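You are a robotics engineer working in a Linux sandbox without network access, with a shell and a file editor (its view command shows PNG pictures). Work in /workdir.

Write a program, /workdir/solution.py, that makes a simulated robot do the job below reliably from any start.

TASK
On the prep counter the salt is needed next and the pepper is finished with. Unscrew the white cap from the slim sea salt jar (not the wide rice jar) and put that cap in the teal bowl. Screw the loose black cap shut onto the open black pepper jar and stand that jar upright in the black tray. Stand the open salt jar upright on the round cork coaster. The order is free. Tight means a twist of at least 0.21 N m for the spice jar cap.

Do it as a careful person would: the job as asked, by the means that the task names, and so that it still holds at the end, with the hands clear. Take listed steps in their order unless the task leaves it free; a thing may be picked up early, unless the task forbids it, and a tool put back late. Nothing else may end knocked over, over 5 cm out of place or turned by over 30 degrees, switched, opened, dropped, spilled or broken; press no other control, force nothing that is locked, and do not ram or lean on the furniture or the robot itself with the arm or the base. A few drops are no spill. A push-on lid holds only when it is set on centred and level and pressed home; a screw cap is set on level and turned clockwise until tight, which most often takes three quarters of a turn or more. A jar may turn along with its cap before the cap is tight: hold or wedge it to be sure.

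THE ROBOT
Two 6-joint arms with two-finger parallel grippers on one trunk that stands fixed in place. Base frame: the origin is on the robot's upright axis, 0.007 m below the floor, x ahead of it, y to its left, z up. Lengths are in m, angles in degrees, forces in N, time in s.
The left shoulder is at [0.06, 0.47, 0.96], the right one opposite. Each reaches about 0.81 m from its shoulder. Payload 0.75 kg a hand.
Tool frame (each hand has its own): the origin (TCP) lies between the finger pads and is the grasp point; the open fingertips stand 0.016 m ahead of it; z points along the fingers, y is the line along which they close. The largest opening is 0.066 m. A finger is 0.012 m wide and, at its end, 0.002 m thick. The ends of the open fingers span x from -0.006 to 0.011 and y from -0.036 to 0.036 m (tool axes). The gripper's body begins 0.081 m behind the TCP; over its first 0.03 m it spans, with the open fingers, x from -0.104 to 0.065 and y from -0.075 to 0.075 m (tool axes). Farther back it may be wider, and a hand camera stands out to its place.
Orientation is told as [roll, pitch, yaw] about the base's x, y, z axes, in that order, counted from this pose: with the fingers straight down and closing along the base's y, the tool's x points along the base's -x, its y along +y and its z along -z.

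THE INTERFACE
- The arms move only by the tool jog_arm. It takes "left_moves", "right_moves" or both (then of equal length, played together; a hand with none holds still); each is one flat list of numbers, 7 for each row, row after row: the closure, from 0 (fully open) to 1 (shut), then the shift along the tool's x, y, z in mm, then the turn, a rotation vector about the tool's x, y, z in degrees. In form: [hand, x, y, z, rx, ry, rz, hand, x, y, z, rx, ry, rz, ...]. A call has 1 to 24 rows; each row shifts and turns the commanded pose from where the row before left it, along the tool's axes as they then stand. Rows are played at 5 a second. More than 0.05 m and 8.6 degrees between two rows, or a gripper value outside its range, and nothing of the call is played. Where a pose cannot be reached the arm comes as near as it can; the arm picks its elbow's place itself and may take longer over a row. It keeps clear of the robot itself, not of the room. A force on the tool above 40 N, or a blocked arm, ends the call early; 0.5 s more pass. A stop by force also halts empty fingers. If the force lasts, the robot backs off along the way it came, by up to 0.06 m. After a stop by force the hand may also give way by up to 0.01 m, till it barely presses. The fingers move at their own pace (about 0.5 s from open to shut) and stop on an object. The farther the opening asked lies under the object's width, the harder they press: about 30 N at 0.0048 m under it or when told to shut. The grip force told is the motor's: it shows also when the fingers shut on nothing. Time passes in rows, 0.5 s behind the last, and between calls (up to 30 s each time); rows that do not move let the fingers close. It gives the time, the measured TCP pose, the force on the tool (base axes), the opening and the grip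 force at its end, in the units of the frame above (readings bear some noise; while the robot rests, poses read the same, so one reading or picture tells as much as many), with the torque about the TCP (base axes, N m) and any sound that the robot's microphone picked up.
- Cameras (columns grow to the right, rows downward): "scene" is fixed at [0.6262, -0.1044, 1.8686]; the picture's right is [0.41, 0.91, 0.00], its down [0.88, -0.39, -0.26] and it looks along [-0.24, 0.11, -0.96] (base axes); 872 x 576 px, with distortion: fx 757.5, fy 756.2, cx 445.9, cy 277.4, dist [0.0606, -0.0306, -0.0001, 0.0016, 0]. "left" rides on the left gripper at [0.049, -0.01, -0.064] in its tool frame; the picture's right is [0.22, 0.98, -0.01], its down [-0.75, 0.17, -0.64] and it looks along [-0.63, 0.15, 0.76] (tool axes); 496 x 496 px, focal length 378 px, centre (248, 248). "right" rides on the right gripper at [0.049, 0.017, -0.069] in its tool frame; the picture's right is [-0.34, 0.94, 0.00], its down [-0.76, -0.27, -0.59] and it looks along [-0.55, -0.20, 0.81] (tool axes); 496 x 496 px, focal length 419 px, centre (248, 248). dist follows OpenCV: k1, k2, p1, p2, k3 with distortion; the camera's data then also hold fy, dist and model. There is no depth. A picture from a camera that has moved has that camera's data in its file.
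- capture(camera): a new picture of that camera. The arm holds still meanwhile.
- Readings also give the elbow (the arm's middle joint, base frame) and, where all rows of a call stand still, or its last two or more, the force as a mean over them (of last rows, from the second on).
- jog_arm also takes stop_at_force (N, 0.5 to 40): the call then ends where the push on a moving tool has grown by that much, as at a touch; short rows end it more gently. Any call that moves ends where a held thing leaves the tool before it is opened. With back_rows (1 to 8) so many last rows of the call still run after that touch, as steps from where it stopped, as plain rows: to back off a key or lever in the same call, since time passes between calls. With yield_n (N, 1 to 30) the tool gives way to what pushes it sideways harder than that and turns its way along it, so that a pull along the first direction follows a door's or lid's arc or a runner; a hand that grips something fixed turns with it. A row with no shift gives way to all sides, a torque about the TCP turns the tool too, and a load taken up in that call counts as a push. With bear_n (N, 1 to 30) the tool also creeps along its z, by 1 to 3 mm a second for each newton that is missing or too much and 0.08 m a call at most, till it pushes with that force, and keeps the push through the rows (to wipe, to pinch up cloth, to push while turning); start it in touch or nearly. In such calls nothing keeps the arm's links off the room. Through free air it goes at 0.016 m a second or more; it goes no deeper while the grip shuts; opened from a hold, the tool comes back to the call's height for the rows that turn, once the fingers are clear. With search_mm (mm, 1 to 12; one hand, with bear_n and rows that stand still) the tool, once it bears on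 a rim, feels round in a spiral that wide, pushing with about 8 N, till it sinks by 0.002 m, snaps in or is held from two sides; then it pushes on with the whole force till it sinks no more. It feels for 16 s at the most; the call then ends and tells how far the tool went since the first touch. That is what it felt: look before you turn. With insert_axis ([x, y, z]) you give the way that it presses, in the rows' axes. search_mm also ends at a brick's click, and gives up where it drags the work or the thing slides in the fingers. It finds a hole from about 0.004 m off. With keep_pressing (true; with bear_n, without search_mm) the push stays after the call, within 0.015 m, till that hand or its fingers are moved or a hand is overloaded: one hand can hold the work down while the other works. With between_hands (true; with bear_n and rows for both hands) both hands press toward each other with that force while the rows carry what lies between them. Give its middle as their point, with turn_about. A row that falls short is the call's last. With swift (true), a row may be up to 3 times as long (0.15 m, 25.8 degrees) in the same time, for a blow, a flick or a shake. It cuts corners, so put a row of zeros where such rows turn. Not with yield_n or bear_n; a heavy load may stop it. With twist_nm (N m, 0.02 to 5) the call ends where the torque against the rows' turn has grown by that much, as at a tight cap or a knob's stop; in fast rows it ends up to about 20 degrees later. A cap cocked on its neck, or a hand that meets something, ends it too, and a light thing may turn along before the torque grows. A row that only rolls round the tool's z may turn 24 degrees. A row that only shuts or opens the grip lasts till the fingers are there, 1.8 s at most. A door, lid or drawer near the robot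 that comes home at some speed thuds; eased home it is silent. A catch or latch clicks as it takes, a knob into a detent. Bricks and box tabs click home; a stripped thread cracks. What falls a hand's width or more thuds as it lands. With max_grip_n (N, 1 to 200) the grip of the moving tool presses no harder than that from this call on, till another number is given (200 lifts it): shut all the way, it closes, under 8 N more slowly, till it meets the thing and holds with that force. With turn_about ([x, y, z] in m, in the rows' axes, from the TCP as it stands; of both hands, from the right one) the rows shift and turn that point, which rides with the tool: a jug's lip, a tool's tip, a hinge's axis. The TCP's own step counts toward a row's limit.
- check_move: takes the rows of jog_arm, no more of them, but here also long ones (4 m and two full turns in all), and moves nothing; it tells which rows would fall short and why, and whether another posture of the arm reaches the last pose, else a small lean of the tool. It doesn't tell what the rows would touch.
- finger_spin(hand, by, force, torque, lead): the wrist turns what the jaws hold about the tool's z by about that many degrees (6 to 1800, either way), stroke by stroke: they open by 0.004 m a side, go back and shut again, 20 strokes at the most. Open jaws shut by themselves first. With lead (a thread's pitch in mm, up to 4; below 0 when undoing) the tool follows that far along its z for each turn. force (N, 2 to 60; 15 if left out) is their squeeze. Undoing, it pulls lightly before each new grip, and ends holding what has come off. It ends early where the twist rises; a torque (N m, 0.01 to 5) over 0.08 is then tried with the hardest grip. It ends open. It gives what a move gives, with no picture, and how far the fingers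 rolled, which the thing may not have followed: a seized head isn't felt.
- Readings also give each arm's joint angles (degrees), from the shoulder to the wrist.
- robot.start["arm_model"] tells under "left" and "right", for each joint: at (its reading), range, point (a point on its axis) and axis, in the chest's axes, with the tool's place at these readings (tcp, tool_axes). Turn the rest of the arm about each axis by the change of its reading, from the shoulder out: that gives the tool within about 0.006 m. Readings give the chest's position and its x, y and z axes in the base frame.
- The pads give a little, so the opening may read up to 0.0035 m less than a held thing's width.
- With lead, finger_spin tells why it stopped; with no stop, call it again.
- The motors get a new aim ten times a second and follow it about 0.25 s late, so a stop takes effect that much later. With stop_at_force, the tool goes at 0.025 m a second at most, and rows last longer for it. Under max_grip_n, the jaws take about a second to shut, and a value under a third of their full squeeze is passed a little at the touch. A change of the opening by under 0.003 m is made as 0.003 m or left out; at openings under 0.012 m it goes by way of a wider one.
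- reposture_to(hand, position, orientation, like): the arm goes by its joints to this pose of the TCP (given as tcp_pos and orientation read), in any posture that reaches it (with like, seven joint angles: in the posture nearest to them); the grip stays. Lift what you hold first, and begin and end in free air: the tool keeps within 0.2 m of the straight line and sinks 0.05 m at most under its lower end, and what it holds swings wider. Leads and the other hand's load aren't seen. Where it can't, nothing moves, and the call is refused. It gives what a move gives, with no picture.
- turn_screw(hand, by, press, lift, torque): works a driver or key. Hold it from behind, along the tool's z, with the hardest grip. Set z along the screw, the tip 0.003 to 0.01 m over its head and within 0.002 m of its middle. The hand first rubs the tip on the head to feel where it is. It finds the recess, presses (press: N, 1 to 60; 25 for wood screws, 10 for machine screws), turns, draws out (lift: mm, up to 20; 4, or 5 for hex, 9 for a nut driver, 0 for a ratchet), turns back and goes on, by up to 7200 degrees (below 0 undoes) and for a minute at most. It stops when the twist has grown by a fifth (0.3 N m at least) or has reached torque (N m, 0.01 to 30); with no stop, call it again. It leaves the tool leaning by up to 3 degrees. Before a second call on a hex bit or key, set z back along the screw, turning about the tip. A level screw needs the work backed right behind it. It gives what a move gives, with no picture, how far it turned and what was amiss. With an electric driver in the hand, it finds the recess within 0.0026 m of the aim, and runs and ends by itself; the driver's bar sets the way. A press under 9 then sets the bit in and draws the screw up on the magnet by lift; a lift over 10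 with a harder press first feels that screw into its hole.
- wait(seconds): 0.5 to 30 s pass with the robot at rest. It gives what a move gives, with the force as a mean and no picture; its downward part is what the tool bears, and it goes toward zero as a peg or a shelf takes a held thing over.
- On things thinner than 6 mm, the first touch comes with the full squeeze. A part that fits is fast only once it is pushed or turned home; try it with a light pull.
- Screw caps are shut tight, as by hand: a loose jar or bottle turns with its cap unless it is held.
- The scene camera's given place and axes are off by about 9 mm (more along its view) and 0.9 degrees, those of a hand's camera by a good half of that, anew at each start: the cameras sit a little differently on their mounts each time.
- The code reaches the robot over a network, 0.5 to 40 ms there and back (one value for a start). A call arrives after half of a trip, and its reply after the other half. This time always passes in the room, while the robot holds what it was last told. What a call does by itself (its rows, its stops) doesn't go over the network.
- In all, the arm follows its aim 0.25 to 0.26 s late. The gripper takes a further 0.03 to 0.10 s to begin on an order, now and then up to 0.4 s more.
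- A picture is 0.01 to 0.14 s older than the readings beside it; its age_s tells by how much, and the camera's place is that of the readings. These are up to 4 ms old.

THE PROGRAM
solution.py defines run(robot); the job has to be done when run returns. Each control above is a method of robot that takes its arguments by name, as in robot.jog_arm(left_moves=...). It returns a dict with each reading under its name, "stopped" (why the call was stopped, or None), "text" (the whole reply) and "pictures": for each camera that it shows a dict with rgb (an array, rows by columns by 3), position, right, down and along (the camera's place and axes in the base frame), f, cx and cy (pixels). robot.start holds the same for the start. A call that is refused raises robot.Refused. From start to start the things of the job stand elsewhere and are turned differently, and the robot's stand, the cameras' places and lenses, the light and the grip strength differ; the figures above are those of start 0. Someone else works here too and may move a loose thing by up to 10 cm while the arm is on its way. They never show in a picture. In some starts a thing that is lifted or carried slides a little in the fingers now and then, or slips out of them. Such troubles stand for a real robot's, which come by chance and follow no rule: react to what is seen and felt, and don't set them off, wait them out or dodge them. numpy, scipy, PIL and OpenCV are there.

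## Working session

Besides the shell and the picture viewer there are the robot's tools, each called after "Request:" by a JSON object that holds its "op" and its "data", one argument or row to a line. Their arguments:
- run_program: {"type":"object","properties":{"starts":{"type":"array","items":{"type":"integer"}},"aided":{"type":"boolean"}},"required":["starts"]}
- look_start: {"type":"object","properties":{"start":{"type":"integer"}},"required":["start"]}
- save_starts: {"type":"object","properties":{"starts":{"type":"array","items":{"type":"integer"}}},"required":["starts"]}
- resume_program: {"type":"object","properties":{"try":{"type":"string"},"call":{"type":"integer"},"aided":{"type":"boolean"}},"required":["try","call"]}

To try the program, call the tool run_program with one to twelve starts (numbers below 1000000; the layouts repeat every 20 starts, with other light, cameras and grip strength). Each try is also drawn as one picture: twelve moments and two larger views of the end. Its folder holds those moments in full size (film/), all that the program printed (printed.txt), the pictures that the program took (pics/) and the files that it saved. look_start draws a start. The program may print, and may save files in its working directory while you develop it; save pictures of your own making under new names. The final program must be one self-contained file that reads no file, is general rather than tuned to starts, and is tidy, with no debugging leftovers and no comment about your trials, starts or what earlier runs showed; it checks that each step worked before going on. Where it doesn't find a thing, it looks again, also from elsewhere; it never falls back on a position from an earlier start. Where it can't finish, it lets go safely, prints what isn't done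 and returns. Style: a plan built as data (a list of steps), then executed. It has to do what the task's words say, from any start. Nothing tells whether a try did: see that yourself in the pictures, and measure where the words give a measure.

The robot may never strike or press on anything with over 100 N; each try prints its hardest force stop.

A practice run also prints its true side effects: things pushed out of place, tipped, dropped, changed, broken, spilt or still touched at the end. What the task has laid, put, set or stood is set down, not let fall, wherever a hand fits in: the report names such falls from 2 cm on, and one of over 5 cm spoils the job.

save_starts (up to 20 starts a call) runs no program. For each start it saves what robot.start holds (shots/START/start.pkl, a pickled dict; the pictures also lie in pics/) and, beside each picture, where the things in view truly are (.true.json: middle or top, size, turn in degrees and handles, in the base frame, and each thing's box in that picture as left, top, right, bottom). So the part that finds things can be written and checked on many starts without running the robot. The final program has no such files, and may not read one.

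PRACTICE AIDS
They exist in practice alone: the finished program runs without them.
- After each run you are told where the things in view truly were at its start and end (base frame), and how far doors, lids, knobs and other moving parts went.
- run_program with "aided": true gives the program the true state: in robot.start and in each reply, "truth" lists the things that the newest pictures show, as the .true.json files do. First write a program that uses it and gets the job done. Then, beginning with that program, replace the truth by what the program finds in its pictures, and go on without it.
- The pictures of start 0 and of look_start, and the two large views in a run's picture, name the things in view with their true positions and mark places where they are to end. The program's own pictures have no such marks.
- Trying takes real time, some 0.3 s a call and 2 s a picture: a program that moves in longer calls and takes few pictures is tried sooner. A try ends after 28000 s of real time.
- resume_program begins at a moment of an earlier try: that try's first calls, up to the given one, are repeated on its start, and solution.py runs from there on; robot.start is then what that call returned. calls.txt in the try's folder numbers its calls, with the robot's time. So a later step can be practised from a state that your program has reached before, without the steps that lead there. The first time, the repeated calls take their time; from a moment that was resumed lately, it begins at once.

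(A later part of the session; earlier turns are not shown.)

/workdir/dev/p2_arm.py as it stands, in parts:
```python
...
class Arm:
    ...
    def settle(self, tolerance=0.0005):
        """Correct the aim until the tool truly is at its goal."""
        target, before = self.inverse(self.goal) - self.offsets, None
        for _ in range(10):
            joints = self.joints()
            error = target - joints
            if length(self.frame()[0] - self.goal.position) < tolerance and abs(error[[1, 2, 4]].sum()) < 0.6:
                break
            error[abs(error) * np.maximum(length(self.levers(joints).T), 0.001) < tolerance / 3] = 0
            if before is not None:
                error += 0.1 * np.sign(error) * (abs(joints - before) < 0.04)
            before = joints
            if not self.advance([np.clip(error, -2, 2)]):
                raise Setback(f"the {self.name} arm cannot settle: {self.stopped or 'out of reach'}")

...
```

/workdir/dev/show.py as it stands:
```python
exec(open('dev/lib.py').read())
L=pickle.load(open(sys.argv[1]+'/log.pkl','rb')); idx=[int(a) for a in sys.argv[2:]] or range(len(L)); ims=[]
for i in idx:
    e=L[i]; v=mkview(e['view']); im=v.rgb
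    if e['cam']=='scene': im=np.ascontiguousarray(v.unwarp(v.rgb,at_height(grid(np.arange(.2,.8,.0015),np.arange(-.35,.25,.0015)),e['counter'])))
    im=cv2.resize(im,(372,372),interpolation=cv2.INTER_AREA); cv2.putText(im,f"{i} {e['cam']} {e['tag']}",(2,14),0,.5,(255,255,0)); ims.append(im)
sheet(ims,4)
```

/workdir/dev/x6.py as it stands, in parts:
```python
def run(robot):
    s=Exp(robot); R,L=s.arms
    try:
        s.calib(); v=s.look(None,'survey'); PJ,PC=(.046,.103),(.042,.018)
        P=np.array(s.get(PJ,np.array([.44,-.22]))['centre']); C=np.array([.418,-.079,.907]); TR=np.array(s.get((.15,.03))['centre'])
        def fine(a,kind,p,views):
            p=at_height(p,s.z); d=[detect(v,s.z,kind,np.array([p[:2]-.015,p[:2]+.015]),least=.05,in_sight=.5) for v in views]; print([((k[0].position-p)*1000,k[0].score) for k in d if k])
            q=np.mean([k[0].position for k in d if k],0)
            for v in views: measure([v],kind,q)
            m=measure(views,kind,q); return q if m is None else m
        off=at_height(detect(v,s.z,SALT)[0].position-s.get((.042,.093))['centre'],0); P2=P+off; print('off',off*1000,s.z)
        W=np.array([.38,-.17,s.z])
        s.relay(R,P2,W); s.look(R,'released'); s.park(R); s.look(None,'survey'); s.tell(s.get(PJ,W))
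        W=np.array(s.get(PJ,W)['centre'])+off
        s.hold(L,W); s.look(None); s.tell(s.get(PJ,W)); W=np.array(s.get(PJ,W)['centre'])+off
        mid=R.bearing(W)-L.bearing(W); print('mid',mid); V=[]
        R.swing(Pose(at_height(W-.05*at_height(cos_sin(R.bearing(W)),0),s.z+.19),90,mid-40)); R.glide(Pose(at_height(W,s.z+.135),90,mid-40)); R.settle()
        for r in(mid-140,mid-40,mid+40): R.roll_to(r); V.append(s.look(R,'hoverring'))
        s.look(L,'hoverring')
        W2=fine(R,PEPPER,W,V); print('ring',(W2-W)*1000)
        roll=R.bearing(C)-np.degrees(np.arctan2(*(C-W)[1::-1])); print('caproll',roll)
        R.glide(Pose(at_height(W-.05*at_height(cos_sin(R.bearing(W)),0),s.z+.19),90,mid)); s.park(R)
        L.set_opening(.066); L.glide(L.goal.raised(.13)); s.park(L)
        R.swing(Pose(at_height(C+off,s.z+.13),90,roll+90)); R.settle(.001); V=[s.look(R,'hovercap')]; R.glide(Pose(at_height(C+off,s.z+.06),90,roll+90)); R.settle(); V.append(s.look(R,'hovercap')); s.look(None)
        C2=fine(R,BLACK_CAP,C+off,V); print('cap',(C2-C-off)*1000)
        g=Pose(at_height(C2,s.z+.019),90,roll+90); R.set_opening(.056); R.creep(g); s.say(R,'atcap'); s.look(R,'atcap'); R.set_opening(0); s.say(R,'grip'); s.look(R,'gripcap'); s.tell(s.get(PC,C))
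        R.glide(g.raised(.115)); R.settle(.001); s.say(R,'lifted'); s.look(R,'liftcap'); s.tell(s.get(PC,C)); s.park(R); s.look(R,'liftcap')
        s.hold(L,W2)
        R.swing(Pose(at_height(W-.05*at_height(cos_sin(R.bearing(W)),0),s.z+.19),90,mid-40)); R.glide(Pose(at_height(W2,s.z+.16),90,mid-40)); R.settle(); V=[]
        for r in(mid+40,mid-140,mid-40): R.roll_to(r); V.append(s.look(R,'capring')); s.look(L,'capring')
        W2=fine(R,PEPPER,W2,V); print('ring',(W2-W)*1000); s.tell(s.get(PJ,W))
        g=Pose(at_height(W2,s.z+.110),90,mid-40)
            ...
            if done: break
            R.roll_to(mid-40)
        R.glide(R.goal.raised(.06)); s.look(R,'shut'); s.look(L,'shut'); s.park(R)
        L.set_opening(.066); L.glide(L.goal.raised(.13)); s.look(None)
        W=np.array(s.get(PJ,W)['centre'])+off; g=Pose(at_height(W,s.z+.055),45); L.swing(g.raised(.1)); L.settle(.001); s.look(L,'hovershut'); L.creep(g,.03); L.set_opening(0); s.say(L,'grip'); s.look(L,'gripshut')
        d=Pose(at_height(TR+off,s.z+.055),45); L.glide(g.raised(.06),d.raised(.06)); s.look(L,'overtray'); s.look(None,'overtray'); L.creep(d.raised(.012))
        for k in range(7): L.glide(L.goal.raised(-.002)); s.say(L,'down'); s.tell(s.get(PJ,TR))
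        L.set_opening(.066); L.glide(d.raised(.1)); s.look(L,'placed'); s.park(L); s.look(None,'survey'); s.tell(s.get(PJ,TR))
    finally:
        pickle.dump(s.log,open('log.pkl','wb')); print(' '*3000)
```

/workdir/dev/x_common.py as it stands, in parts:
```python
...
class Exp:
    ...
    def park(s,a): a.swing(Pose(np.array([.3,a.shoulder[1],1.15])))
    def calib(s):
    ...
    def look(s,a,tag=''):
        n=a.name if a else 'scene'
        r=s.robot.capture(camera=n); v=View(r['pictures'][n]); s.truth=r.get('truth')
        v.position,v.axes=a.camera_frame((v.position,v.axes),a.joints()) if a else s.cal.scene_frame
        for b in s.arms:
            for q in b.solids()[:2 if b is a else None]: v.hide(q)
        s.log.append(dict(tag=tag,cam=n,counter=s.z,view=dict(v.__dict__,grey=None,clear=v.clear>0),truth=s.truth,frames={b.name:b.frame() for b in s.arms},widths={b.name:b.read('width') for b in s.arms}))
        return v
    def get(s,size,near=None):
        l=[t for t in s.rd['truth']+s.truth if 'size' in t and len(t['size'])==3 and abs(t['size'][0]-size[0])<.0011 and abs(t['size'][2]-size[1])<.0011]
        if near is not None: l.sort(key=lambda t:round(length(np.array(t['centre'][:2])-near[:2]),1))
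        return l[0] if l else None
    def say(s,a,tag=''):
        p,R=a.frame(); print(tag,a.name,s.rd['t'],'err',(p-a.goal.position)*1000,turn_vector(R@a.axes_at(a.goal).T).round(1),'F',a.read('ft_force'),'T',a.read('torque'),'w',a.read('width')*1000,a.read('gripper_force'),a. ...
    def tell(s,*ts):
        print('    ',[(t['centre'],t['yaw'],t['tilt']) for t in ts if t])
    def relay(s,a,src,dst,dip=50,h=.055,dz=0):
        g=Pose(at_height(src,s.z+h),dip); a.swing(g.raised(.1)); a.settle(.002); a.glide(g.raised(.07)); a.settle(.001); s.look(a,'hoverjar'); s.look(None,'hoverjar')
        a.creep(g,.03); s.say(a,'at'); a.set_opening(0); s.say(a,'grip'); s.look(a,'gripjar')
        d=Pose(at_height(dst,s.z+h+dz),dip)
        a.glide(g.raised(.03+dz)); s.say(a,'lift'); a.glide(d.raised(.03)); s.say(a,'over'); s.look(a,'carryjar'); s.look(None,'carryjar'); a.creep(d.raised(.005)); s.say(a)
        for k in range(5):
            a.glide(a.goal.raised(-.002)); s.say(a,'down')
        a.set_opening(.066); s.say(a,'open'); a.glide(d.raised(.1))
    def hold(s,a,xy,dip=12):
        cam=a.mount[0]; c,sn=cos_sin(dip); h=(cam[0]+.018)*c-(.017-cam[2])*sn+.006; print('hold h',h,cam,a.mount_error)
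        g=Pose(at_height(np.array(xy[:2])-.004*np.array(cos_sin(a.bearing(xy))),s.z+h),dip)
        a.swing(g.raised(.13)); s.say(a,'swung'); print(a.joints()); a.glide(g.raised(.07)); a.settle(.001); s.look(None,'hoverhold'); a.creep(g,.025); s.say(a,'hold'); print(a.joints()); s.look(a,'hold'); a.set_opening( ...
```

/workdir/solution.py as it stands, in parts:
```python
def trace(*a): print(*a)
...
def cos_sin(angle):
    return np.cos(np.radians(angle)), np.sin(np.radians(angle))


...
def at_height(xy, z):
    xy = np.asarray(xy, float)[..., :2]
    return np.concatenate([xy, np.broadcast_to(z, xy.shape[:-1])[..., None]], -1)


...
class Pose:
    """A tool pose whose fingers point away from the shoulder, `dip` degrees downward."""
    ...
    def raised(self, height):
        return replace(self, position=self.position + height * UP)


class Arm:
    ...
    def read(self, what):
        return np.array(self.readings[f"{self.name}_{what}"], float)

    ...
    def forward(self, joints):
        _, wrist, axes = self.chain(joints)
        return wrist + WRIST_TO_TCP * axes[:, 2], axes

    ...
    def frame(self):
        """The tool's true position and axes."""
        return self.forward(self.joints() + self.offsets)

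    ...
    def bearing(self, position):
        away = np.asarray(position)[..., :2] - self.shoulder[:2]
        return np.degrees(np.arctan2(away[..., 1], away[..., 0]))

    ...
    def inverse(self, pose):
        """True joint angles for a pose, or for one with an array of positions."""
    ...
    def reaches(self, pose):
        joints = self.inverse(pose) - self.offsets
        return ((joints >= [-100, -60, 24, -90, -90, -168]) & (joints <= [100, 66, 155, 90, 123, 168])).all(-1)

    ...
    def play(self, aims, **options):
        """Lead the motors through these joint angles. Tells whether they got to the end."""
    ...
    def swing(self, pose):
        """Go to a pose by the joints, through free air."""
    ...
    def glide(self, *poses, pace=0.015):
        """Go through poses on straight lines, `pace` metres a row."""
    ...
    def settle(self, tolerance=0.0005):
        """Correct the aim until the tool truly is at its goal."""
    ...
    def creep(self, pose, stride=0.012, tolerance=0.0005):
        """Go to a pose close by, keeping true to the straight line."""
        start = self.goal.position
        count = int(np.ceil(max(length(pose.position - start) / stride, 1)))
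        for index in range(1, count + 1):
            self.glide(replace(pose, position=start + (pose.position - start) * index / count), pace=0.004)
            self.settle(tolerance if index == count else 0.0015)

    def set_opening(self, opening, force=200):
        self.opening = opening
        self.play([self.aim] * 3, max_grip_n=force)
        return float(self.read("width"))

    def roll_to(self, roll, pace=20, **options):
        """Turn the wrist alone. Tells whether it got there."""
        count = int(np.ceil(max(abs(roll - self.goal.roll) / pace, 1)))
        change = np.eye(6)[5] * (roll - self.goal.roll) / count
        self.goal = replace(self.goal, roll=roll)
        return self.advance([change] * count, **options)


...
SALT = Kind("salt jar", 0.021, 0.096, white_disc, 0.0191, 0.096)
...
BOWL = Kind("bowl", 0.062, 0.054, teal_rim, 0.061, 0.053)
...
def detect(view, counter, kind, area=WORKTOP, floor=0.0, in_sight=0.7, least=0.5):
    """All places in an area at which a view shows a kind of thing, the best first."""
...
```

Request:
{"op": "run_program", "data": {
  "starts": [11],
  "aided": true
}}

```text
start 11: the program crashed; ended at 192 s after 180 calls; force stops 0; side effects: the hand isn't clear of pepper jar; picture: runs/010_start11/film.png
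truly, at the start (base frame, m): spice jar middle [0.522, 0.098, 0.944], turned 87.0 degrees; spice jar cap middle [0.522, 0.098, 0.986], turned 87.0 degrees; bowl middle [0.702, 0.124, 0.924], turned -111.0 degrees; spice jar middle [0.443, -0.223, 0.949], turned 151.0 degrees; takeout tray middle [0.382, 0.187, 0.913], turned 102.0 degrees; coaster middle [0.536, -0.111, 0.901], turned 29.0 degrees; spice jar cap middle [0.418, -0.079, 0.907], turned -120.0 degrees; orange half middle [0.604, 0.626, 0.927], turned -37.0 degrees; spice jar cap middle [0.652, 0.021, 0.995], turned -94.0 degrees; rice jar lid middle [0.675, -0.071, 1.003], turned -94.0 degrees; orange half middle [0.657, 0.687, 0.927], turned -37.0 degrees
truly, at the end (base frame, m): spice jar middle [0.522, 0.098, 0.944], turned 87.0 degrees; spice jar cap middle [0.522, 0.098, 0.986], turned 87.0 degrees; bowl middle [0.702, 0.124, 0.924], turned -111.0 degrees; spice jar middle [0.385, -0.165, 0.949], turned 159.0 degrees; takeout tray middle [0.382, 0.187, 0.913], turned 102.0 degrees; coaster middle [0.536, -0.111, 0.901], turned 29.0 degrees; spice jar cap middle [0.418, -0.079, 0.907], turned -120.0 degrees; spice jar middle [0.652, 0.021, 0.949], turned -94.0 degrees; rice jar middle [0.675, -0.071, 0.953], turned -94.0 degrees; spice jar cap middle [0.652, 0.021, 0.995], turned -94.0 degrees; rice jar lid middle [0.675, -0.071, 1.003], turned -94.0 degrees; lentil jar middle [0.686, -0.177, 0.953], turned -96.0 degrees; lentil jar lid middle [0.686, -0.177, 1.003], turned -96.0 degrees; banana piece middle [0.62, -0.302, 0.911], turned -75.0 degrees; spice jar middle [0.731, 0.01, 0.949], turned -84.0 degrees; mango piece middle [0.664, -0.29, 0.912], turned -35.0 degrees
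truly, parts that move: kitchen timer minute button slides from 0 (shut) to 3 (open) mm: -0 at the start, -0 to -0 on the way, -0 at the end; kitchen timer second button slides from 0 (shut) to 3 (open) mm: -0 at the start, -0 to -0 on the way, -0 at the end; kitchen timer start button slides from 0 (shut) to 3 (open) mm: -0 at the start, -0 to -0 on the way, -0 at the end
                                                                                                                                                                                                                                                                                                                                                                                                                                                                                                                                                                                                                                                                                                                                                                                                                                                                                                                                                                                                                                                                                                                                                                                                                                                                                                                                                                                                                                                                                                                                                                                                                                                                                                                                                              
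Traceback (most recent call last):
  File "solution.py", line 841, in run
    C2=fine(R,BLACK_CAP,C+off,V); print('cap',(C2-C-off)*1000)
  File "solution.py", line 825, in fine
    for v in views: measure([v],kind,q)
                    ~~~~~~~^^^^^^^^^^^^
  File "solution.py", line 756, in measure
    found, rise = strongest_edges(image, pixels, normals, reach * scale)
                  ~~~~~~~~~~~~~~~^^^^^^^^^^^^^^^^^^^^^^^^^^^^^^^^^^^^^^^
  File "solution.py", line 143, in strongest_edges
    steps = np.arange(-reach, reach + 0.01, 0.2)
ValueError: arange: cannot compute length
```

```bash
cd /workdir && grep -v '^down\|^CAL\|^   *$' runs/010_start11/printed.txt | cut -c1-200 | head -32; python3 dev/show.py runs/010_start11 8 10 12 13 14 15 16 17
```

```text
[2.47 2.69 1.33 1.58 1.89 1.79 1.55 1.73 1.21 2.37 2.27 2.43 3.14 0.93 1.54 2.41 1.57 1.43]
off [-7.48  1.68  0.  ] 0.8994412950668794
at right 83.2 err [-0.47 -0.17 -0.  ] [-0.2 -0.3  0.1] F [14.4  8.8 -3.1] T [ 0.1  -0.1  -0.03] w 66.0 0.0 None
grip right 84.5 err [-0.56 -1.32 -0.24] [-0.   0.1 -0.1] F [11.8  6.8 -0.1] T [-0.05  0.2   0.  ] w 45.0 34.0 None
lift right 85.9 err [-0.55 -1.93 -3.83] [-0.6  0.4 -0.1] F [  0.8  -0.2 -11.1] T [ 0.18 -0.31  0.01] w 45.0 32.8 None
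over right 87.8 err [ 1.25 -0.27 -0.77] [ 0.1  0.  -0. ] F [12.6 10.6 -0.4] T [-0.33  0.29  0.03] w 45.0 33.3 None
 right 102.3 err [-0.06  0.34  0.89] [ 0.2 -0.1  0.1] F [6.1 3.7 1.6] T [-0.04  0.02 -0.01] w 45.0 33.2 None
open right 108.8 err [0.69 1.06 8.92] [ 0.8 -1.2  0.1] F [3.  1.  1.9] T [-0.22  0.36  0.01] w 66.0 0.1 None
     [([0.387, -0.164, 0.949], 160.0, 0)]
hold h 0.05692791190736642 [ 0.05 -0.01 -0.06] [ 0.    0.   -0.    0.02  0.09  0.01]
swung left 116.1 err [  1.16   1.95 -13.49] [1.6 1.  0.2] F [-7.1 17.  -1.3] T [0.36 0.2  0.07] w 66.0 0.1 None
[-64.81  33.42  68.24   4.4   -1.62   1.  ]
hold left 138.0 err [0.22 0.03 0.28] [-0.1 -0.1  0.2] F [-1.7  4.9 -3.8] T [ 0.33  0.09 -0.04] w 66.0 0.0 None
[-64.99  42.42  77.     2.   -21.4    3.5 ]
held left 139.3 err [-0.78 -0.35  0.51] [-0.1  0.  -0.1] F [-1.1  2.9 -0.5] T [ 0.01 -0.01 -0.05] w 43.8 33.2 None
     [([0.385, -0.165, 0.949], 159.0, 0)]
mid 107.39141586799472
[(array([3.16, 0.29, 0.  ]), np.float64(0.7461421441987091)), (array([ 3. , -1.5,  0. ]), np.float64(0.9477894518695105)), (array([ 2.42, -1.71,  0.  ]), np.float64(0.9698751112994026))]
measure pepper jar [ 0.49 -0.69  0.56  2.8 ] 54 111
measure pepper jar [ 0.88 -0.89  0.83  3.79] 89 122
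measure pepper jar [ 0.3  -1.41  0.61  2.81] 81 118
measure pepper jar [ 0.41 -0.96  1.45 -2.51] 199 350
ring [  3.27  -1.93 -48.11]
caproll -17.14686231741696
[]
numpy/_core/fromnumeric.py:3860: RuntimeWarning: Mean of empty slice.
  return _methods._mean(a, axis=axis, dtype=dtype,
numpy/_core/_methods.py:144: RuntimeWarning: invalid value encountered in scalar divide
  ret = ret.dtype.type(ret / rcount)
Traceback (most recent call last):
```

View /workdir/view/g.png

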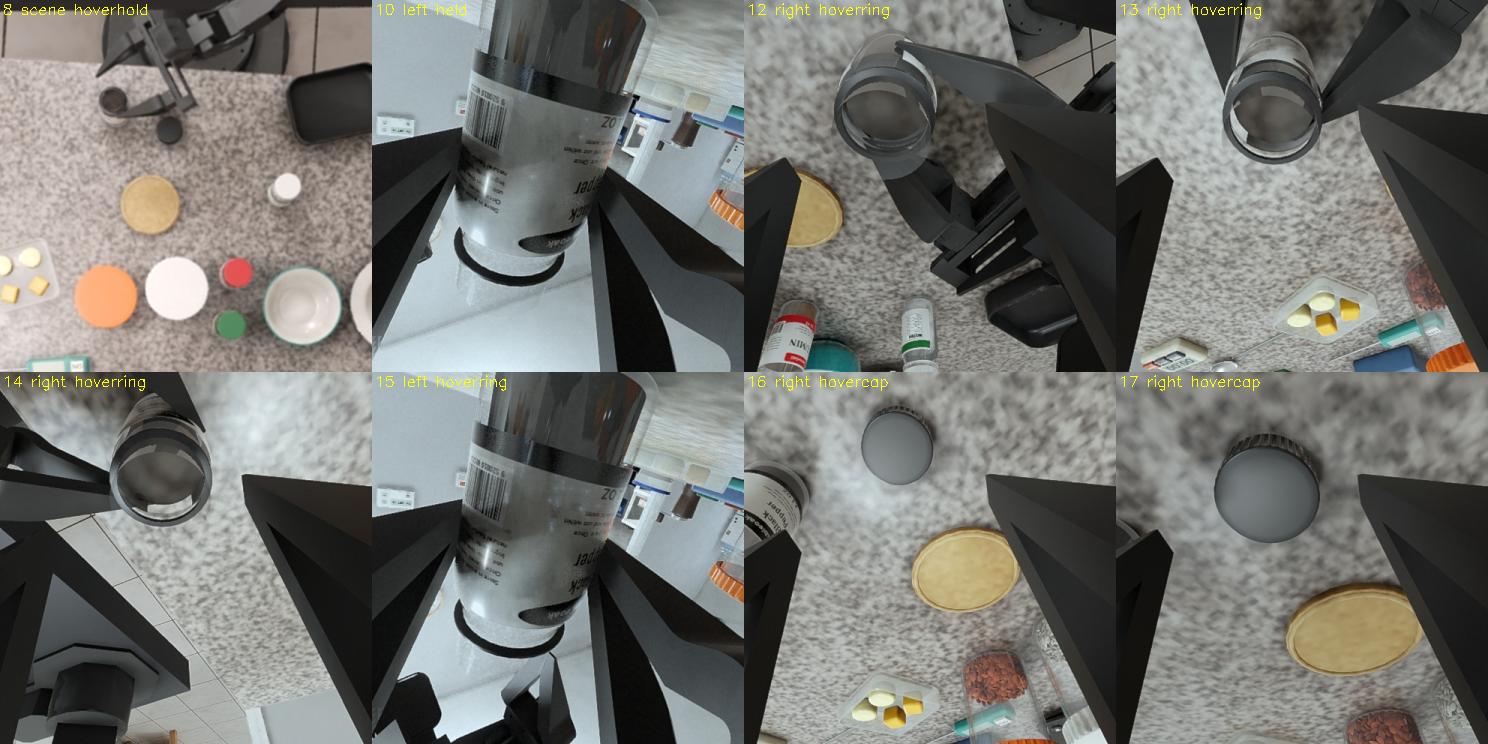

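```bash
cd /workdir && python3 - <<'E'
cal=[l for l in open('runs/010_start11/printed.txt') if l.startswith('CAL')][0][4:].strip()
s=open('dev/x6.py').read()
a=s.index("        s.calib()"); b=s.index("        def fine")
s=s[:a]+f"""        CAL={cal}
        class c: scene_frame=[np.array(x) for x in CAL[1]]
        s.cal=c; s.z=CAL[0]
        for a,q in zip(s.arms,CAL[2]): a.offsets,a.mount_error,a.shift=map(np.array,q)
        PJ,PC=(.046,.103),(.042,.018); off=np.array([-.005,.0,0]); C=np.array([.418,-.079,.907]); TR=np.array([.382,.187,.9]); W=np.array([.385,-.165,.949])+off; W2=at_height(W,s.z); mid=107.4; roll=-17.1
"""+s[b:]
a=s.index("        off=at_height(detect"); b=s.index("        R.swing(Pose(at_height(C+off,s.z+.13)")
s=s[:a]+s[b:]
s=s.replace("q=np.mean([k[0].position for k in d if k],0)","q=np.mean([k[0].position for k in d if k and k[0].score>.4] or [p],0)")
s=s.replace("    finally:","""        SJ,SC=(.042,.093),(.039,.016); W=np.array([.375,.04,s.z]); v=s.look(None); S=detect(v,s.z,SALT)[0].position; B=detect(v,s.z,BOWL)[0].position; K=at_height(np.array([.536,-.111,0])+off,s.z)
        s.relay(R,S,W,32); s.park(R); W=detect(s.look(None,'survey'),s.z,SALT)[0].position
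        s.hold(R,W); mid=L.bearing(W)-R.bearing(W); g=Pose(at_height(W,s.z+.099),90,mid+40)
        L.swing(Pose(at_height(W-.08*at_height(cos_sin(L.bearing(W)),0),s.z+.17),90,mid+40)); L.glide(g.raised(.03)); L.settle(.001); W=fine(L,SALT,W,[s.look(L,'hoversalt')]); g=Pose(at_height(W,s.z+.099),90,mid+40)
        L.set_opening(.052); L.creep(g,.03)
        for k in range(6):
            L.set_opening(0); L.roll_to(mid-40,10)
            if k<5: L.set_opening(.05); L.roll_to(mid+40)
        L.glide(g.raised(.03),pace=.004); s.look(L,'lifted'); s.look(R,'lifted'); L.glide(Pose(at_height(W-.08*at_height(cos_sin(L.bearing(W)),0),s.z+.17),90,mid-40)); s.park(L); s.look(R,'opensalt'); s.look(None,'opensalt')
        dip=[d for d in range(85,20,-2) if L.reaches(Pose(at_height(B,s.z+.12),d+2))][0]; print('dip',dip)
        d=Pose(at_height(B,s.z+.04),dip); L.swing(d.raised(.08)); L.settle(.002); s.look(L,'overbowl'); s.look(None,'overbowl')
        for k in range(16):
            L.glide(L.goal.raised(-.005)); s.say(L,'bowl'); s.tell(s.get(SC))
            if L.frame()[0][2]-L.goal.position[2]>.005: break
        s.look(L,'inbowl'); s.look(None,'inbowl'); L.set_opening(.05); L.glide(d.raised(.08)); s.park(L); s.look(None,'bowl'); s.tell(s.get(SC))
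        R.set_opening(.066); R.glide(R.goal.raised(.13)); s.park(R); s.look(None,'opensalt')
        L.swing(Pose(at_height(W-.05*at_height(cos_sin(L.bearing(W)),0),s.z+.17),90,0)); L.play([L.aim]); s.look(L,'opensalt'); L.glide(g.raised(.03)); s.look(L,'opensalt'); L.roll_to(60);  s.look(L,'opensalt'); L.glide(Pose(at_height(W-.05*at_height(cos_sin(L.bearing(W)),0),s.z+.17),90,60)); s.park(L)
        s.relay(R,W,K,45,dz=.007); s.park(R); s.look(None,'end')
        for a,p in((R,K),(L,B),(L,TR)):
            a.swing(Pose(at_height(p-(.2 if p is B else .09)*at_height(cos_sin(a.bearing(p)),0),s.z+.18),80,0)); a.play([a.aim]); s.look(a,'end'); s.park(a)
    finally:""")
open('dev/x8.py','w').write(s)
E
cat dev/p[0-4]_*.py dev/x_common.py dev/x8.py > solution.py; tail -3 runs/010_start11/calls.txt
```

```text
178 191.8 s jog_arm
179 191.8 s capture
180 191.8 s capture
```

Request:
{"op": "resume_program", "data": {
  "try": "010_start11",
  "call": 178,
  "aided": true
}}

```text
start 11: the program crashed; ended at 192 s after 0 calls; force stops 0; side effects: the hand isn't clear of pepper jar; picture: runs/011_start11/film.png
truly, at the start (base frame, m): spice jar middle [0.522, 0.098, 0.944], turned 87.0 degrees; spice jar cap middle [0.522, 0.098, 0.986], turned 87.0 degrees; bowl middle [0.702, 0.124, 0.924], turned -111.0 degrees; spice jar middle [0.443, -0.223, 0.949], turned 151.0 degrees; takeout tray middle [0.382, 0.187, 0.913], turned 102.0 degrees; coaster middle [0.536, -0.111, 0.901], turned 29.0 degrees; spice jar cap middle [0.418, -0.079, 0.907], turned -120.0 degrees; orange half middle [0.604, 0.626, 0.927], turned -37.0 degrees; spice jar cap middle [0.652, 0.021, 0.995], turned -94.0 degrees; rice jar lid middle [0.675, -0.071, 1.003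], turned -94.0 degrees; orange half middle [0.657, 0.687, 0.927], turned -37.0 degrees
truly, at the end (base frame, m): spice jar middle [0.522, 0.098, 0.944], turned 87.0 degrees; spice jar cap middle [0.522, 0.098, 0.986], turned 87.0 degrees; bowl middle [0.702, 0.124, 0.924], turned -111.0 degrees; spice jar middle [0.385, -0.165, 0.949], turned 159.0 degrees; takeout tray middle [0.382, 0.187, 0.913], turned 102.0 degrees; coaster middle [0.536, -0.111, 0.901], turned 29.0 degrees; spice jar cap middle [0.418, -0.079, 0.907], turned -120.0 degrees; spice jar middle [0.652, 0.021, 0.949], turned -94.0 degrees; rice jar middle [0.675, -0.071, 0.953], turned -94.0 degrees; spice jar cap middle [0.652, 0.021, 0.995], turned -94.0 degrees; rice jar lid middle [0.675, -0.071, 1.003], turned -94.0 degrees; lentil jar middle [0.686, -0.177, 0.953], turned -96.0 degrees; lentil jar lid middle [0.686, -0.177, 1.003], turned -96.0 degrees; banana piece middle [0.62, -0.302, 0.911], turned -75.0 degrees; spice jar middle [0.731, 0.01, 0.949], turned -84.0 degrees; mango piece middle [0.664, -0.29, 0.912], turned -35.0 degrees
truly, parts that move: kitchen timer minute button slides from 0 (shut) to 3 (open) mm: -0 at the start, -0 to -0 on the way, -0 at the end; kitchen timer second button slides from 0 (shut) to 3 (open) mm: -0 at the start, -0 to -0 on the way, -0 at the end; kitchen timer start button slides from 0 (shut) to 3 (open) mm: -0 at the start, -0 to -0 on the way, -0 at the end
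Traceback (most recent call last):
  File "solution.py", line 818, in run
    s=Exp(robot); R,L=s.arms
  File "solution.py", line 776, in __init__
    s.robot=robot; s.rd=dict(robot.start); s.R,s.L=s.arms=[Arm(robot,n,s.rd) for n in('right','left')]; s.log=[]
                                                           ~~~^^^^^^^^^^^^^^
  File "solution.py", line 196, in __init__
    view = View(robot.start["pictures"][name])
                ~~~~~~~~~~~~~~~~~~~~~~~^^^^^^
KeyError: 'right'
```

```bash
cd /workdir && python3 - <<'E'
s=open('dev/x_common.py').read()
s=s.replace("        s.robot=robot; s.rd=","""        for n in('right','left'):
            if n not in robot.start['pictures']: robot.start['pictures'][n]=robot.capture(camera=n)['pictures'][n]
        s.robot=robot; s.truth=[]; s.rd=""")
open('dev/x_common.py','w').write(s)
E
cat dev/p[0-4]_*.py dev/x_common.py dev/x8.py > solution.py
```

```text
(no output)
```

Request:
{"op": "resume_program", "data": {
  "try": "010_start11",
  "call": 178,
  "aided": true
}}

```text
start 11: the program crashed; ended at 230 s after 43 calls; force stops 1, the hardest at 41 N; side effects: the hand isn't clear of pepper jar; picture: runs/012_start11/film.png
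truly, at the start (base frame, m): spice jar middle [0.522, 0.098, 0.944], turned 87.0 degrees; spice jar cap middle [0.522, 0.098, 0.986], turned 87.0 degrees; bowl middle [0.702, 0.124, 0.924], turned -111.0 degrees; spice jar middle [0.443, -0.223, 0.949], turned 151.0 degrees; takeout tray middle [0.382, 0.187, 0.913], turned 102.0 degrees; coaster middle [0.536, -0.111, 0.901], turned 29.0 degrees; spice jar cap middle [0.418, -0.079, 0.907], turned -120.0 degrees; orange half middle [0.604, 0.626, 0.927], turned -37.0 degrees; spice jar cap middle [0.652, 0.021, 0.995], turned -94.0 degrees; rice jar lid middle [0.675, -0.071, 1.003], turned -94.0 degrees; orange half middle [0.657, 0.687, 0.927], turned -37.0 degrees
truly, at the end (base frame, m): spice jar middle [0.522, 0.098, 0.944], turned 87.0 degrees; spice jar cap middle [0.522, 0.098, 0.986], turned 87.0 degrees; bowl middle [0.702, 0.124, 0.924], turned -111.0 degrees; spice jar middle [0.385, -0.165, 0.949], turned 160.0 degrees; takeout tray middle [0.382, 0.187, 0.913], turned 102.0 degrees; coaster middle [0.536, -0.111, 0.901], turned 29.0 degrees; spice jar cap middle [0.418, -0.079, 0.907], turned -120.0 degrees; spice jar middle [0.652, 0.021, 0.949], turned -94.0 degrees; spice jar cap middle [0.652, 0.021, 0.995], turned -94.0 degrees; rice jar lid middle [0.675, -0.071, 1.003], turned -94.0 degrees; lentil jar middle [0.686, -0.177, 0.953], turned -96.0 degrees; lentil jar lid middle [0.686, -0.177, 1.003], turned -96.0 degrees; banana piece middle [0.62, -0.302, 0.911], turned -75.0 degrees; mango piece middle [0.664, -0.29, 0.912], turned -35.0 degrees; spice jar middle [0.731, 0.01, 0.949], turned -84.0 degrees; spice jar cap middle [0.731, 0.01, 0.995], turned -84.0 degrees
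                                                                                                                                                                                                                                                                                                                                                                                                                                                                                                                                                                                                                                                                                                                                                                                                                                                                                                                                                                                                                                                                                                                                                                                                                                                                                                                                                                                                                
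Traceback (most recent call last):
  File "solution.py", line 834, in run
    g=Pose(at_height(C2,s.z+.019),90,roll+90); R.set_opening(.056); R.creep(g); s.say(R,'atcap'); s.look(R,'atcap'); R.set_opening(0); s.say(R,'grip'); s.look(R,'gripcap'); s.tell(s.get(PC,C))
                                                                    ~~~~~~~^^^
  File "solution.py", line 369, in creep
    self.glide(replace(pose, position=start + (pose.position - start) * index / count), pace=0.004)
    ~~~~~~~~~~^^^^^^^^^^^^^^^^^^^^^^^^^^^^^^^^^^^^^^^^^^^^^^^^^^^^^^^^^^^^^^^^^^^^^^^^^^^^^^^^^^^^^
  File "solution.py", line 342, in glide
    raise Setback(f"the {self.name} arm fell short: {self.stopped or 'out of reach'}")
<run_path>.Setback: the right arm fell short: stopped in row 3 (right hand): the force on the tool passed its limit at 41 N (the readings are from after the stop); the commanded pose is now the measured one
```

```bash
cd /workdir && head -5 runs/012_start11/printed.txt | cut -c1-200; tail -26 runs/012_start11/calls.txt | tr '\n' ';'; ls runs/012_start11/film; python3 - <<'E'
import cv2,glob,numpy as np
im=cv2.imread('runs/012_start11/film.png'); cv2.imwrite('view/g.png',im[600:])
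E
```

```text
[]
measure black cap [-0.38  1.22  1.95 15.13] 58 72
measure black cap [0.03 1.59 1.71 8.06] 64 72
measure black cap [-0.06  1.39  1.5  12.69] 103 144
cap [-0.06  1.39 -6.06]
196 207.0 s jog_arm;197 207.9 s jog_arm;198 208.9 s jog_arm;199 209.8 s jog_arm;200 210.7 s jog_arm;201 211.7 s jog_arm;202 212.6 s jog_arm;203 213.6 s jog_arm;204 213.6 s capture;205 213.6 s capture;206 215.0 s jog_arm;207 216.4 s jog_arm;208 217.3 s jog_arm;209 218.6 s jog_arm;210 220.0 s jog_arm;211 220.9 s jog_arm;212 221.8 s jog_arm;213 222.8 s jog_arm;214 223.7 s jog_arm;215 224.7 s jog_arm;216 225.6 s jog_arm;217 226.5 s jog_arm;218 227.5 s jog_arm;219 228.4 s jog_arm;220 229.3 s jog_arm;221 230.5 s jog_arm;00_191s.png
01_191s.png
02_201s.png
03_201s.png
04_213s.png
05_213s.png
06_214s.png
07_214s.png
08_226s.png
09_226s.png
10_230s.png
11_230s.png
```

View /workdir/view/g.png

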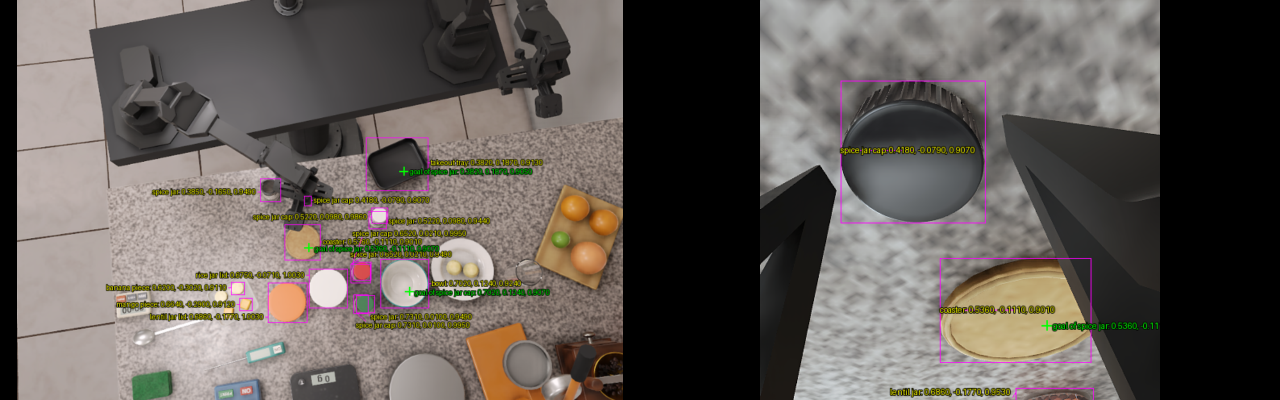

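```bash
cd /workdir && sed -i 's/roll=-17.1/roll=65/' dev/x8.py && python3 - <<'E'
s=open('dev/p2_arm.py').read()
s=s.replace('''            error = target - joints
''','''            error = target - joints
            trace("settle", self.name, error.round(2), (self.aim - joints).round(2), ((self.frame()[0] - self.goal.position) * 1000).round(1))
''')
open('dev/p2_arm.py','w').write(s)
E
cat dev/p[0-4]_*.py dev/x_common.py dev/x8.py > solution.py
```

```text
(no output)
```

Request:
{"op": "resume_program", "data": {
  "try": "010_start11",
  "call": 178,
  "aided": true
}}

```text
start 11: the program crashed; ended at 323 s after 139 calls; force stops 1, the hardest at 40 N; side effects: pepper jar is still touched; pepper jar/cap is still touched; picture: runs/013_start11/film.png
truly, at the start (base frame, m): spice jar middle [0.522, 0.098, 0.944], turned 87.0 degrees; spice jar cap middle [0.522, 0.098, 0.986], turned 87.0 degrees; bowl middle [0.702, 0.124, 0.924], turned -111.0 degrees; spice jar middle [0.443, -0.223, 0.949], turned 151.0 degrees; takeout tray middle [0.382, 0.187, 0.913], turned 102.0 degrees; coaster middle [0.536, -0.111, 0.901], turned 29.0 degrees; spice jar cap middle [0.418, -0.079, 0.907], turned -120.0 degrees; orange half middle [0.604, 0.626, 0.927], turned -37.0 degrees; spice jar cap middle [0.652, 0.021, 0.995], turned -94.0 degrees; rice jar lid middle [0.675, -0.071, 1.003], turned -94.0 degrees; orange half middle [0.657, 0.687, 0.927], turned -37.0 degrees
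truly, at the end (base frame, m): spice jar middle [0.522, 0.098, 0.944], turned 87.0 degrees; spice jar cap middle [0.522, 0.098, 0.986], turned 87.0 degrees; bowl middle [0.702, 0.124, 0.924], turned -111.0 degrees; spice jar middle [0.386, -0.165, 0.949], turned 159.0 degrees; takeout tray middle [0.382, 0.187, 0.913], turned 102.0 degrees; coaster middle [0.536, -0.111, 0.901], turned 29.0 degrees; spice jar cap middle [0.382, -0.162, 1.003], turned -40.0 degrees; banana piece middle [0.62, -0.302, 0.911], turned -75.0 degrees; lentil jar lid middle [0.686, -0.177, 1.003], turned -96.0 degrees; lentil jar middle [0.686, -0.177, 0.953], turned -96.0 degrees; rice jar lid middle [0.675, -0.071, 1.003], turned -94.0 degrees; mango piece middle [0.664, -0.29, 0.912], turned -35.0 degrees; berry tray middle [0.648, -0.319, 0.91], turned -75.0 degrees; banana piece middle [0.632, -0.348, 0.911], turned -55.0 degrees; spice jar middle [0.652, 0.021, 0.949], turned -94.0 degrees; spice jar cap middle [0.652, 0.021, 0.995], turned -94.0 degrees
truly, parts that move: kitchen timer minute button slides from 0 (shut) to 3 (open) mm: -0 at the start, -0 to -0 on the way, -0 at the end; kitchen timer second button slides from 0 (shut) to 3 (open) mm: -0 at the start, -0 to -0 on the way, -0 at the end; kitchen timer start button slides from 0 (shut) to 3 (open) mm: -0 at the start, -0 to -0 on the way, -0 at the end
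                                                                                                                                                                                                                                                                                                                                                                                                                                                                                                                                                                                                                                                                                                                                                                                                                                                                                                                                                                                                                                                                                                                                                                                                                                                                                                                                                                                                                                                                                                                                                                                                                                                                                                                                                                                                         
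Traceback (most recent call last):
  File "solution.py", line 845, in run
    R.glide(R.goal.raised(-.002)); s.say(R,'down'); s.look(L,'down'); s.tell(s.get(PJ,W),s.get(PC,W))
    ~~~~~~~^^^^^^^^^^^^^^^^^^^^^^
  File "solution.py", line 342, in glide
    raise Setback(f"the {self.name} arm fell short: {self.stopped or 'out of reach'}")
<run_path>.Setback: the right arm fell short: stopped in row 2 (right hand): the force on the tool passed its limit at 40 N (the readings are from after the stop); the commanded pose is now the measured one
```

```bash
cd /workdir && grep -v '^settle\|^   *$' runs/013_start11/printed.txt | cut -c1-170 | sed -n 5,38p; grep '^settle' runs/013_start11/printed.txt | head -20 | cut -c13-; python3 dev/show.py runs/013_start11 4 6 10 12 14 16 17 18
```

```text
cap [-0.06  0.91 -7.95]
atcap right 236.1 err [ 1.73 -1.41 -1.26] [-0.2 -0.2 -0.7] F [19.7 21.1  0.8] T [-0.19  0.07 -0.03] w 56.0 0.1 None
grip right 237.5 err [ 1.3  -1.65 -1.06] [-0.2 -0.2 -0.6] F [ 8.7  8.8 -0.4] T [ 0.07 -0.06  0.  ] w 41.300000000000004 33.1 None
     [([0.419, -0.08, 0.907], -120.0, 0)]
lifted right 241.8 err [ 0.8   0.32 -0.26] [ 0.1 -0.1  0. ] F [13.5 15.1  7.6] T [-0.28  0.28 -0.07] w 41.300000000000004 33.1 None
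     [([0.42, -0.077, 1.023], -119.0, 0)]
hold h 0.0570549703142183 [ 0.05 -0.01 -0.06] [ 0.    0.   -0.    0.02  0.09  0.01]
swung left 247.3 err [  0.35   0.8  -12.92] [ 1.4  0.7 -0. ] F [-7.7 16.6 -1.6] T [0.17 0.14 0.03] w 65.8 0.0 None
[-64.91  34.11  67.14   0.    -1.52   5.6 ]
hold left 273.9 err [-0.22 -0.13 -0.29] [ 0.  -0.1 -0. ] F [  6.9 -16.3  -3.7] T [0.36 0.22 0.08] w 65.8 0.1 None
[-65.04  42.9   76.06   2.7  -20.81   3.  ]
held left 275.3 err [-0.13 -0.1  -0.29] [ 0.2 -0.3 -0.1] F [  4.7 -13.5  -0.7] T [-0.47 -0.11  0.03] w 43.7 32.7 None
[(array([2.17, 0.83, 0.  ]), np.float64(0.7059417486075795)), (array([0.64, 2.3 , 0.  ]), np.float64(0.722292612955304)), (array([-2.43,  3.  ,  0.  ]), np.float64(0.6809
measure pepper jar [-1.97 -0.84 -0.57 -3.88] 29 109
measure pepper jar [ 1.91 -0.62  2.4  14.03] 34 97
measure pepper jar [-2.11 -0.42 -0.02  0.09] 29 105
measure pepper jar [-2.03 -0.88 -1.45  2.7 ] 73 304
ring [  0.13   2.05 -49.56]
     [([0.385, -0.165, 0.949], 159.0, 0)]
above right 309.5 err [0.32 0.2  0.04] [ 0.1 -0.1 -0. ] F [ 1.4  1.1 -5. ] T [-0.33  0.24 -0.03] w 41.300000000000004 33.4 None
     [([0.385, -0.165, 0.949], 159.0, 0), ([0.384, -0.163, 1.015], -36.0, 0)]
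in right 320.5 err [-0.33 -0.1  -5.52] [-0.5  0.8 -0.3] F [-2.8 -0.6 24.7] T [-0.15  0.31 -0.01] w 41.5 32.7 None
     [([0.385, -0.165, 0.949], 159.0, 0), ([0.381, -0.162, 1.004], -40.0, 26)]
down right 321.5 err [ 0.07 -0.09 -4.01] [-0.5  0.8 -0.4] F [ 6.2  5.9 34.8] T [-0.33  0.43 -0.1 ] w 41.5 33.1 None
     [([0.386, -0.165, 0.949], 159.0, 0), ([0.382, -0.162, 1.003], -40.0, 25)]
Traceback (most recent call last):
  File "solution.py", line 845, in run
    R.glide(R.goal.raised(-.002)); s.say(R,'down'); s.look(L,'down'); s.tell(s.get(PJ,W),s.get(PC,W))
    ~~~~~~~^^^^^^^^^^^^^^^^^^^^^^
  File "solution.py", line 342, in glide
 [-0.08 -1.    0.5  -0.   -0.59  0.39] [-0.08 -1.    0.5  -0.   -0.59  0.39] [-0.5  0.5 -6.9]
```

View /workdir/view/g.png

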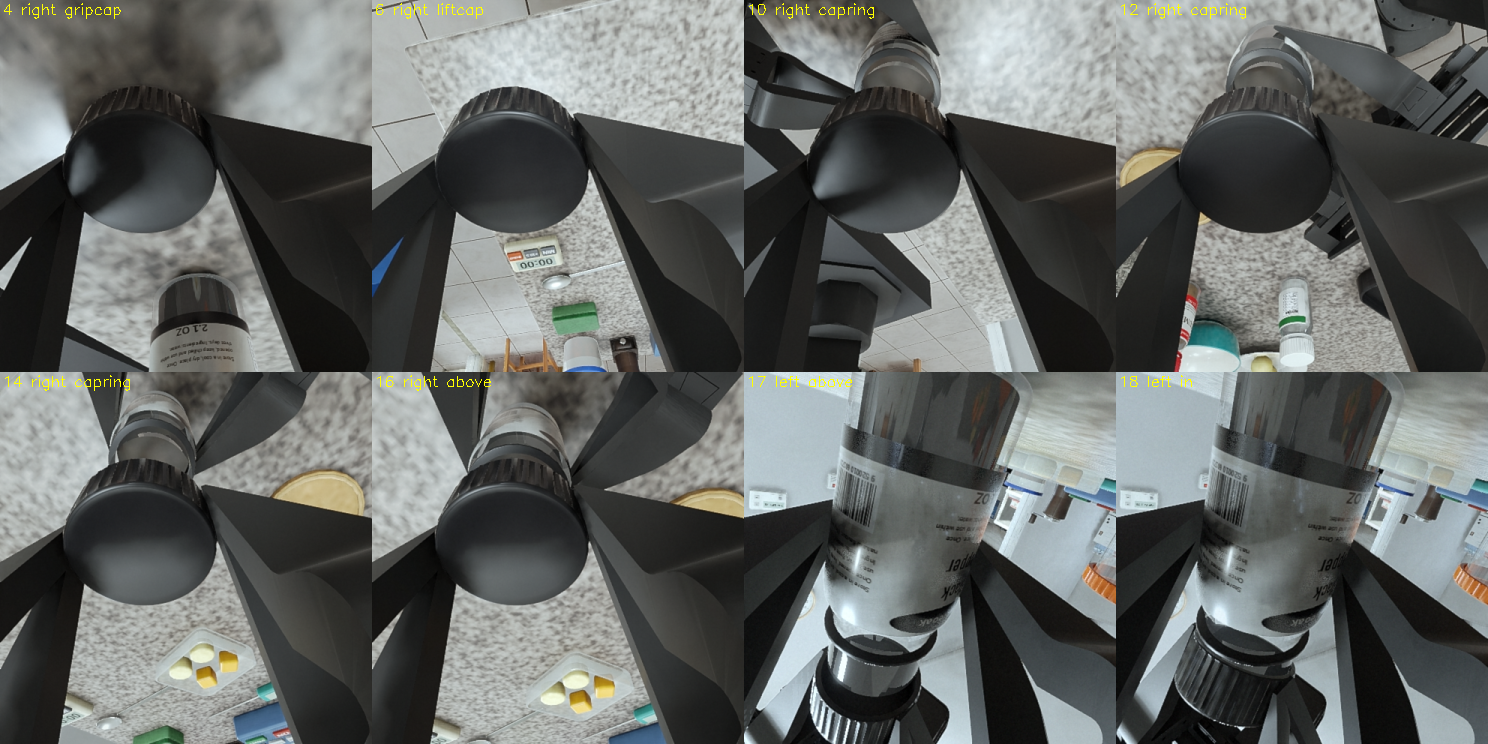

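```bash
cd /workdir
python3 - <<'E'
s=open('dev/x8.py').read()
s=s[:s.index("        def fine")]+"""        p=Pose(np.array([.36,-.27,s.z+.12]),90,0)
        def rec(tag): s.log.append((tag,R.read('tcp_pos'),R.read('orientation'),R.read('joint angles'),R.aim.copy(),R.forward(R.aim)[0]-R.shift,s.rd['t'],R.read('ft_force')))
        R.glide
        R.swing(Pose(np.array([.38,-.12,s.z+.17]),90,0)); R.swing(p.raised(.05)); R.swing(p); rec('swing')
        for k in range(3): R.play([R.aim]); rec('zero')
        for k in range(5): R.play([R.aim+[0,0,0,0,0,.01]]); rec('tiny')
        for j,st,n in((4,.15,7),(0,.06,7),(3,.15,7),(2,.2,8),(1,.3,9)):
            for sg in(1,-1):
                for k in range(n): R.play([R.aim+sg*st*np.eye(6)[j]]); rec(f'j{j}')
            R.play([R.aim]); rec('zero')
        for k in range(12): R.play([R.aim+R.inverse(p.raised(-.002))-R.inverse(p)]); rec('down')
        for k in range(6): R.play([R.aim+[0,0,0,0,0,15]]); rec('roll')
    finally:
        pickle.dump(s.log,open('log.pkl','wb')); print(' '*3000)
"""
open('dev/x9.py','w').write(s)
E
cat dev/p[0-4]_*.py dev/x_common.py dev/x9.py > solution.py
```

```text
(no output)
```

Request:
{"op": "resume_program", "data": {
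  "try": "010_start11",
  "call": 178,
  "aided": true
}}

```text
start 11: the program ran to its end; ended at 275 s after 112 calls; force stops 0; side effects: none; picture: runs/014_start11/film.png
truly, at the start (base frame, m): spice jar middle [0.522, 0.098, 0.944], turned 87.0 degrees; spice jar cap middle [0.522, 0.098, 0.986], turned 87.0 degrees; bowl middle [0.702, 0.124, 0.924], turned -111.0 degrees; spice jar middle [0.443, -0.223, 0.949], turned 151.0 degrees; takeout tray middle [0.382, 0.187, 0.913], turned 102.0 degrees; coaster middle [0.536, -0.111, 0.901], turned 29.0 degrees; spice jar cap middle [0.418, -0.079, 0.907], turned -120.0 degrees; orange half middle [0.604, 0.626, 0.927], turned -37.0 degrees; spice jar cap middle [0.652, 0.021, 0.995], turned -94.0 degrees; rice jar lid middle [0.675, -0.071, 1.003], turned -94.0 degrees; orange half middle [0.657, 0.687, 0.927], turned -37.0 degrees
truly, at the end (base frame, m): spice jar middle [0.522, 0.098, 0.944], turned 87.0 degrees; spice jar cap middle [0.522, 0.098, 0.986], turned 87.0 degrees; bowl middle [0.702, 0.124, 0.924], turned -111.0 degrees; spice jar middle [0.385, -0.165, 0.949], turned 159.0 degrees; takeout tray middle [0.382, 0.187, 0.913], turned 102.0 degrees; coaster middle [0.536, -0.111, 0.901], turned 29.0 degrees; spice jar cap middle [0.418, -0.079, 0.907], turned -120.0 degrees; banana piece middle [0.62, -0.302, 0.911], turned -75.0 degrees; banana piece middle [0.632, -0.348, 0.911], turned -55.0 degrees; berry tray middle [0.648, -0.319, 0.91], turned -75.0 degrees; mango piece middle [0.664, -0.29, 0.912], turned -35.0 degrees; mango piece middle [0.677, -0.336, 0.912], turned -15.0 degrees; lentil jar lid middle [0.686, -0.177, 1.003], turned -96.0 degrees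; kitchen timer minute button middle [0.586, -0.544, 0.919], slid to -0.0 (shut 0.0, open 0.003); rice jar lid middle [0.675, -0.071, 1.003], turned -94.0 degrees; kitchen timer second button middle [0.584, -0.571, 0.919], slid to -0.0 (shut 0.0, open 0.003)
truly, parts that move: kitchen timer minute button slides from 0 (shut) to 3 (open) mm: -0 at the start, -0 to -0 on the way, -0 at the end; kitchen timer second button slides from 0 (shut) to 3 (open) mm: -0 at the start, -0 to -0 on the way, -0 at the end
```

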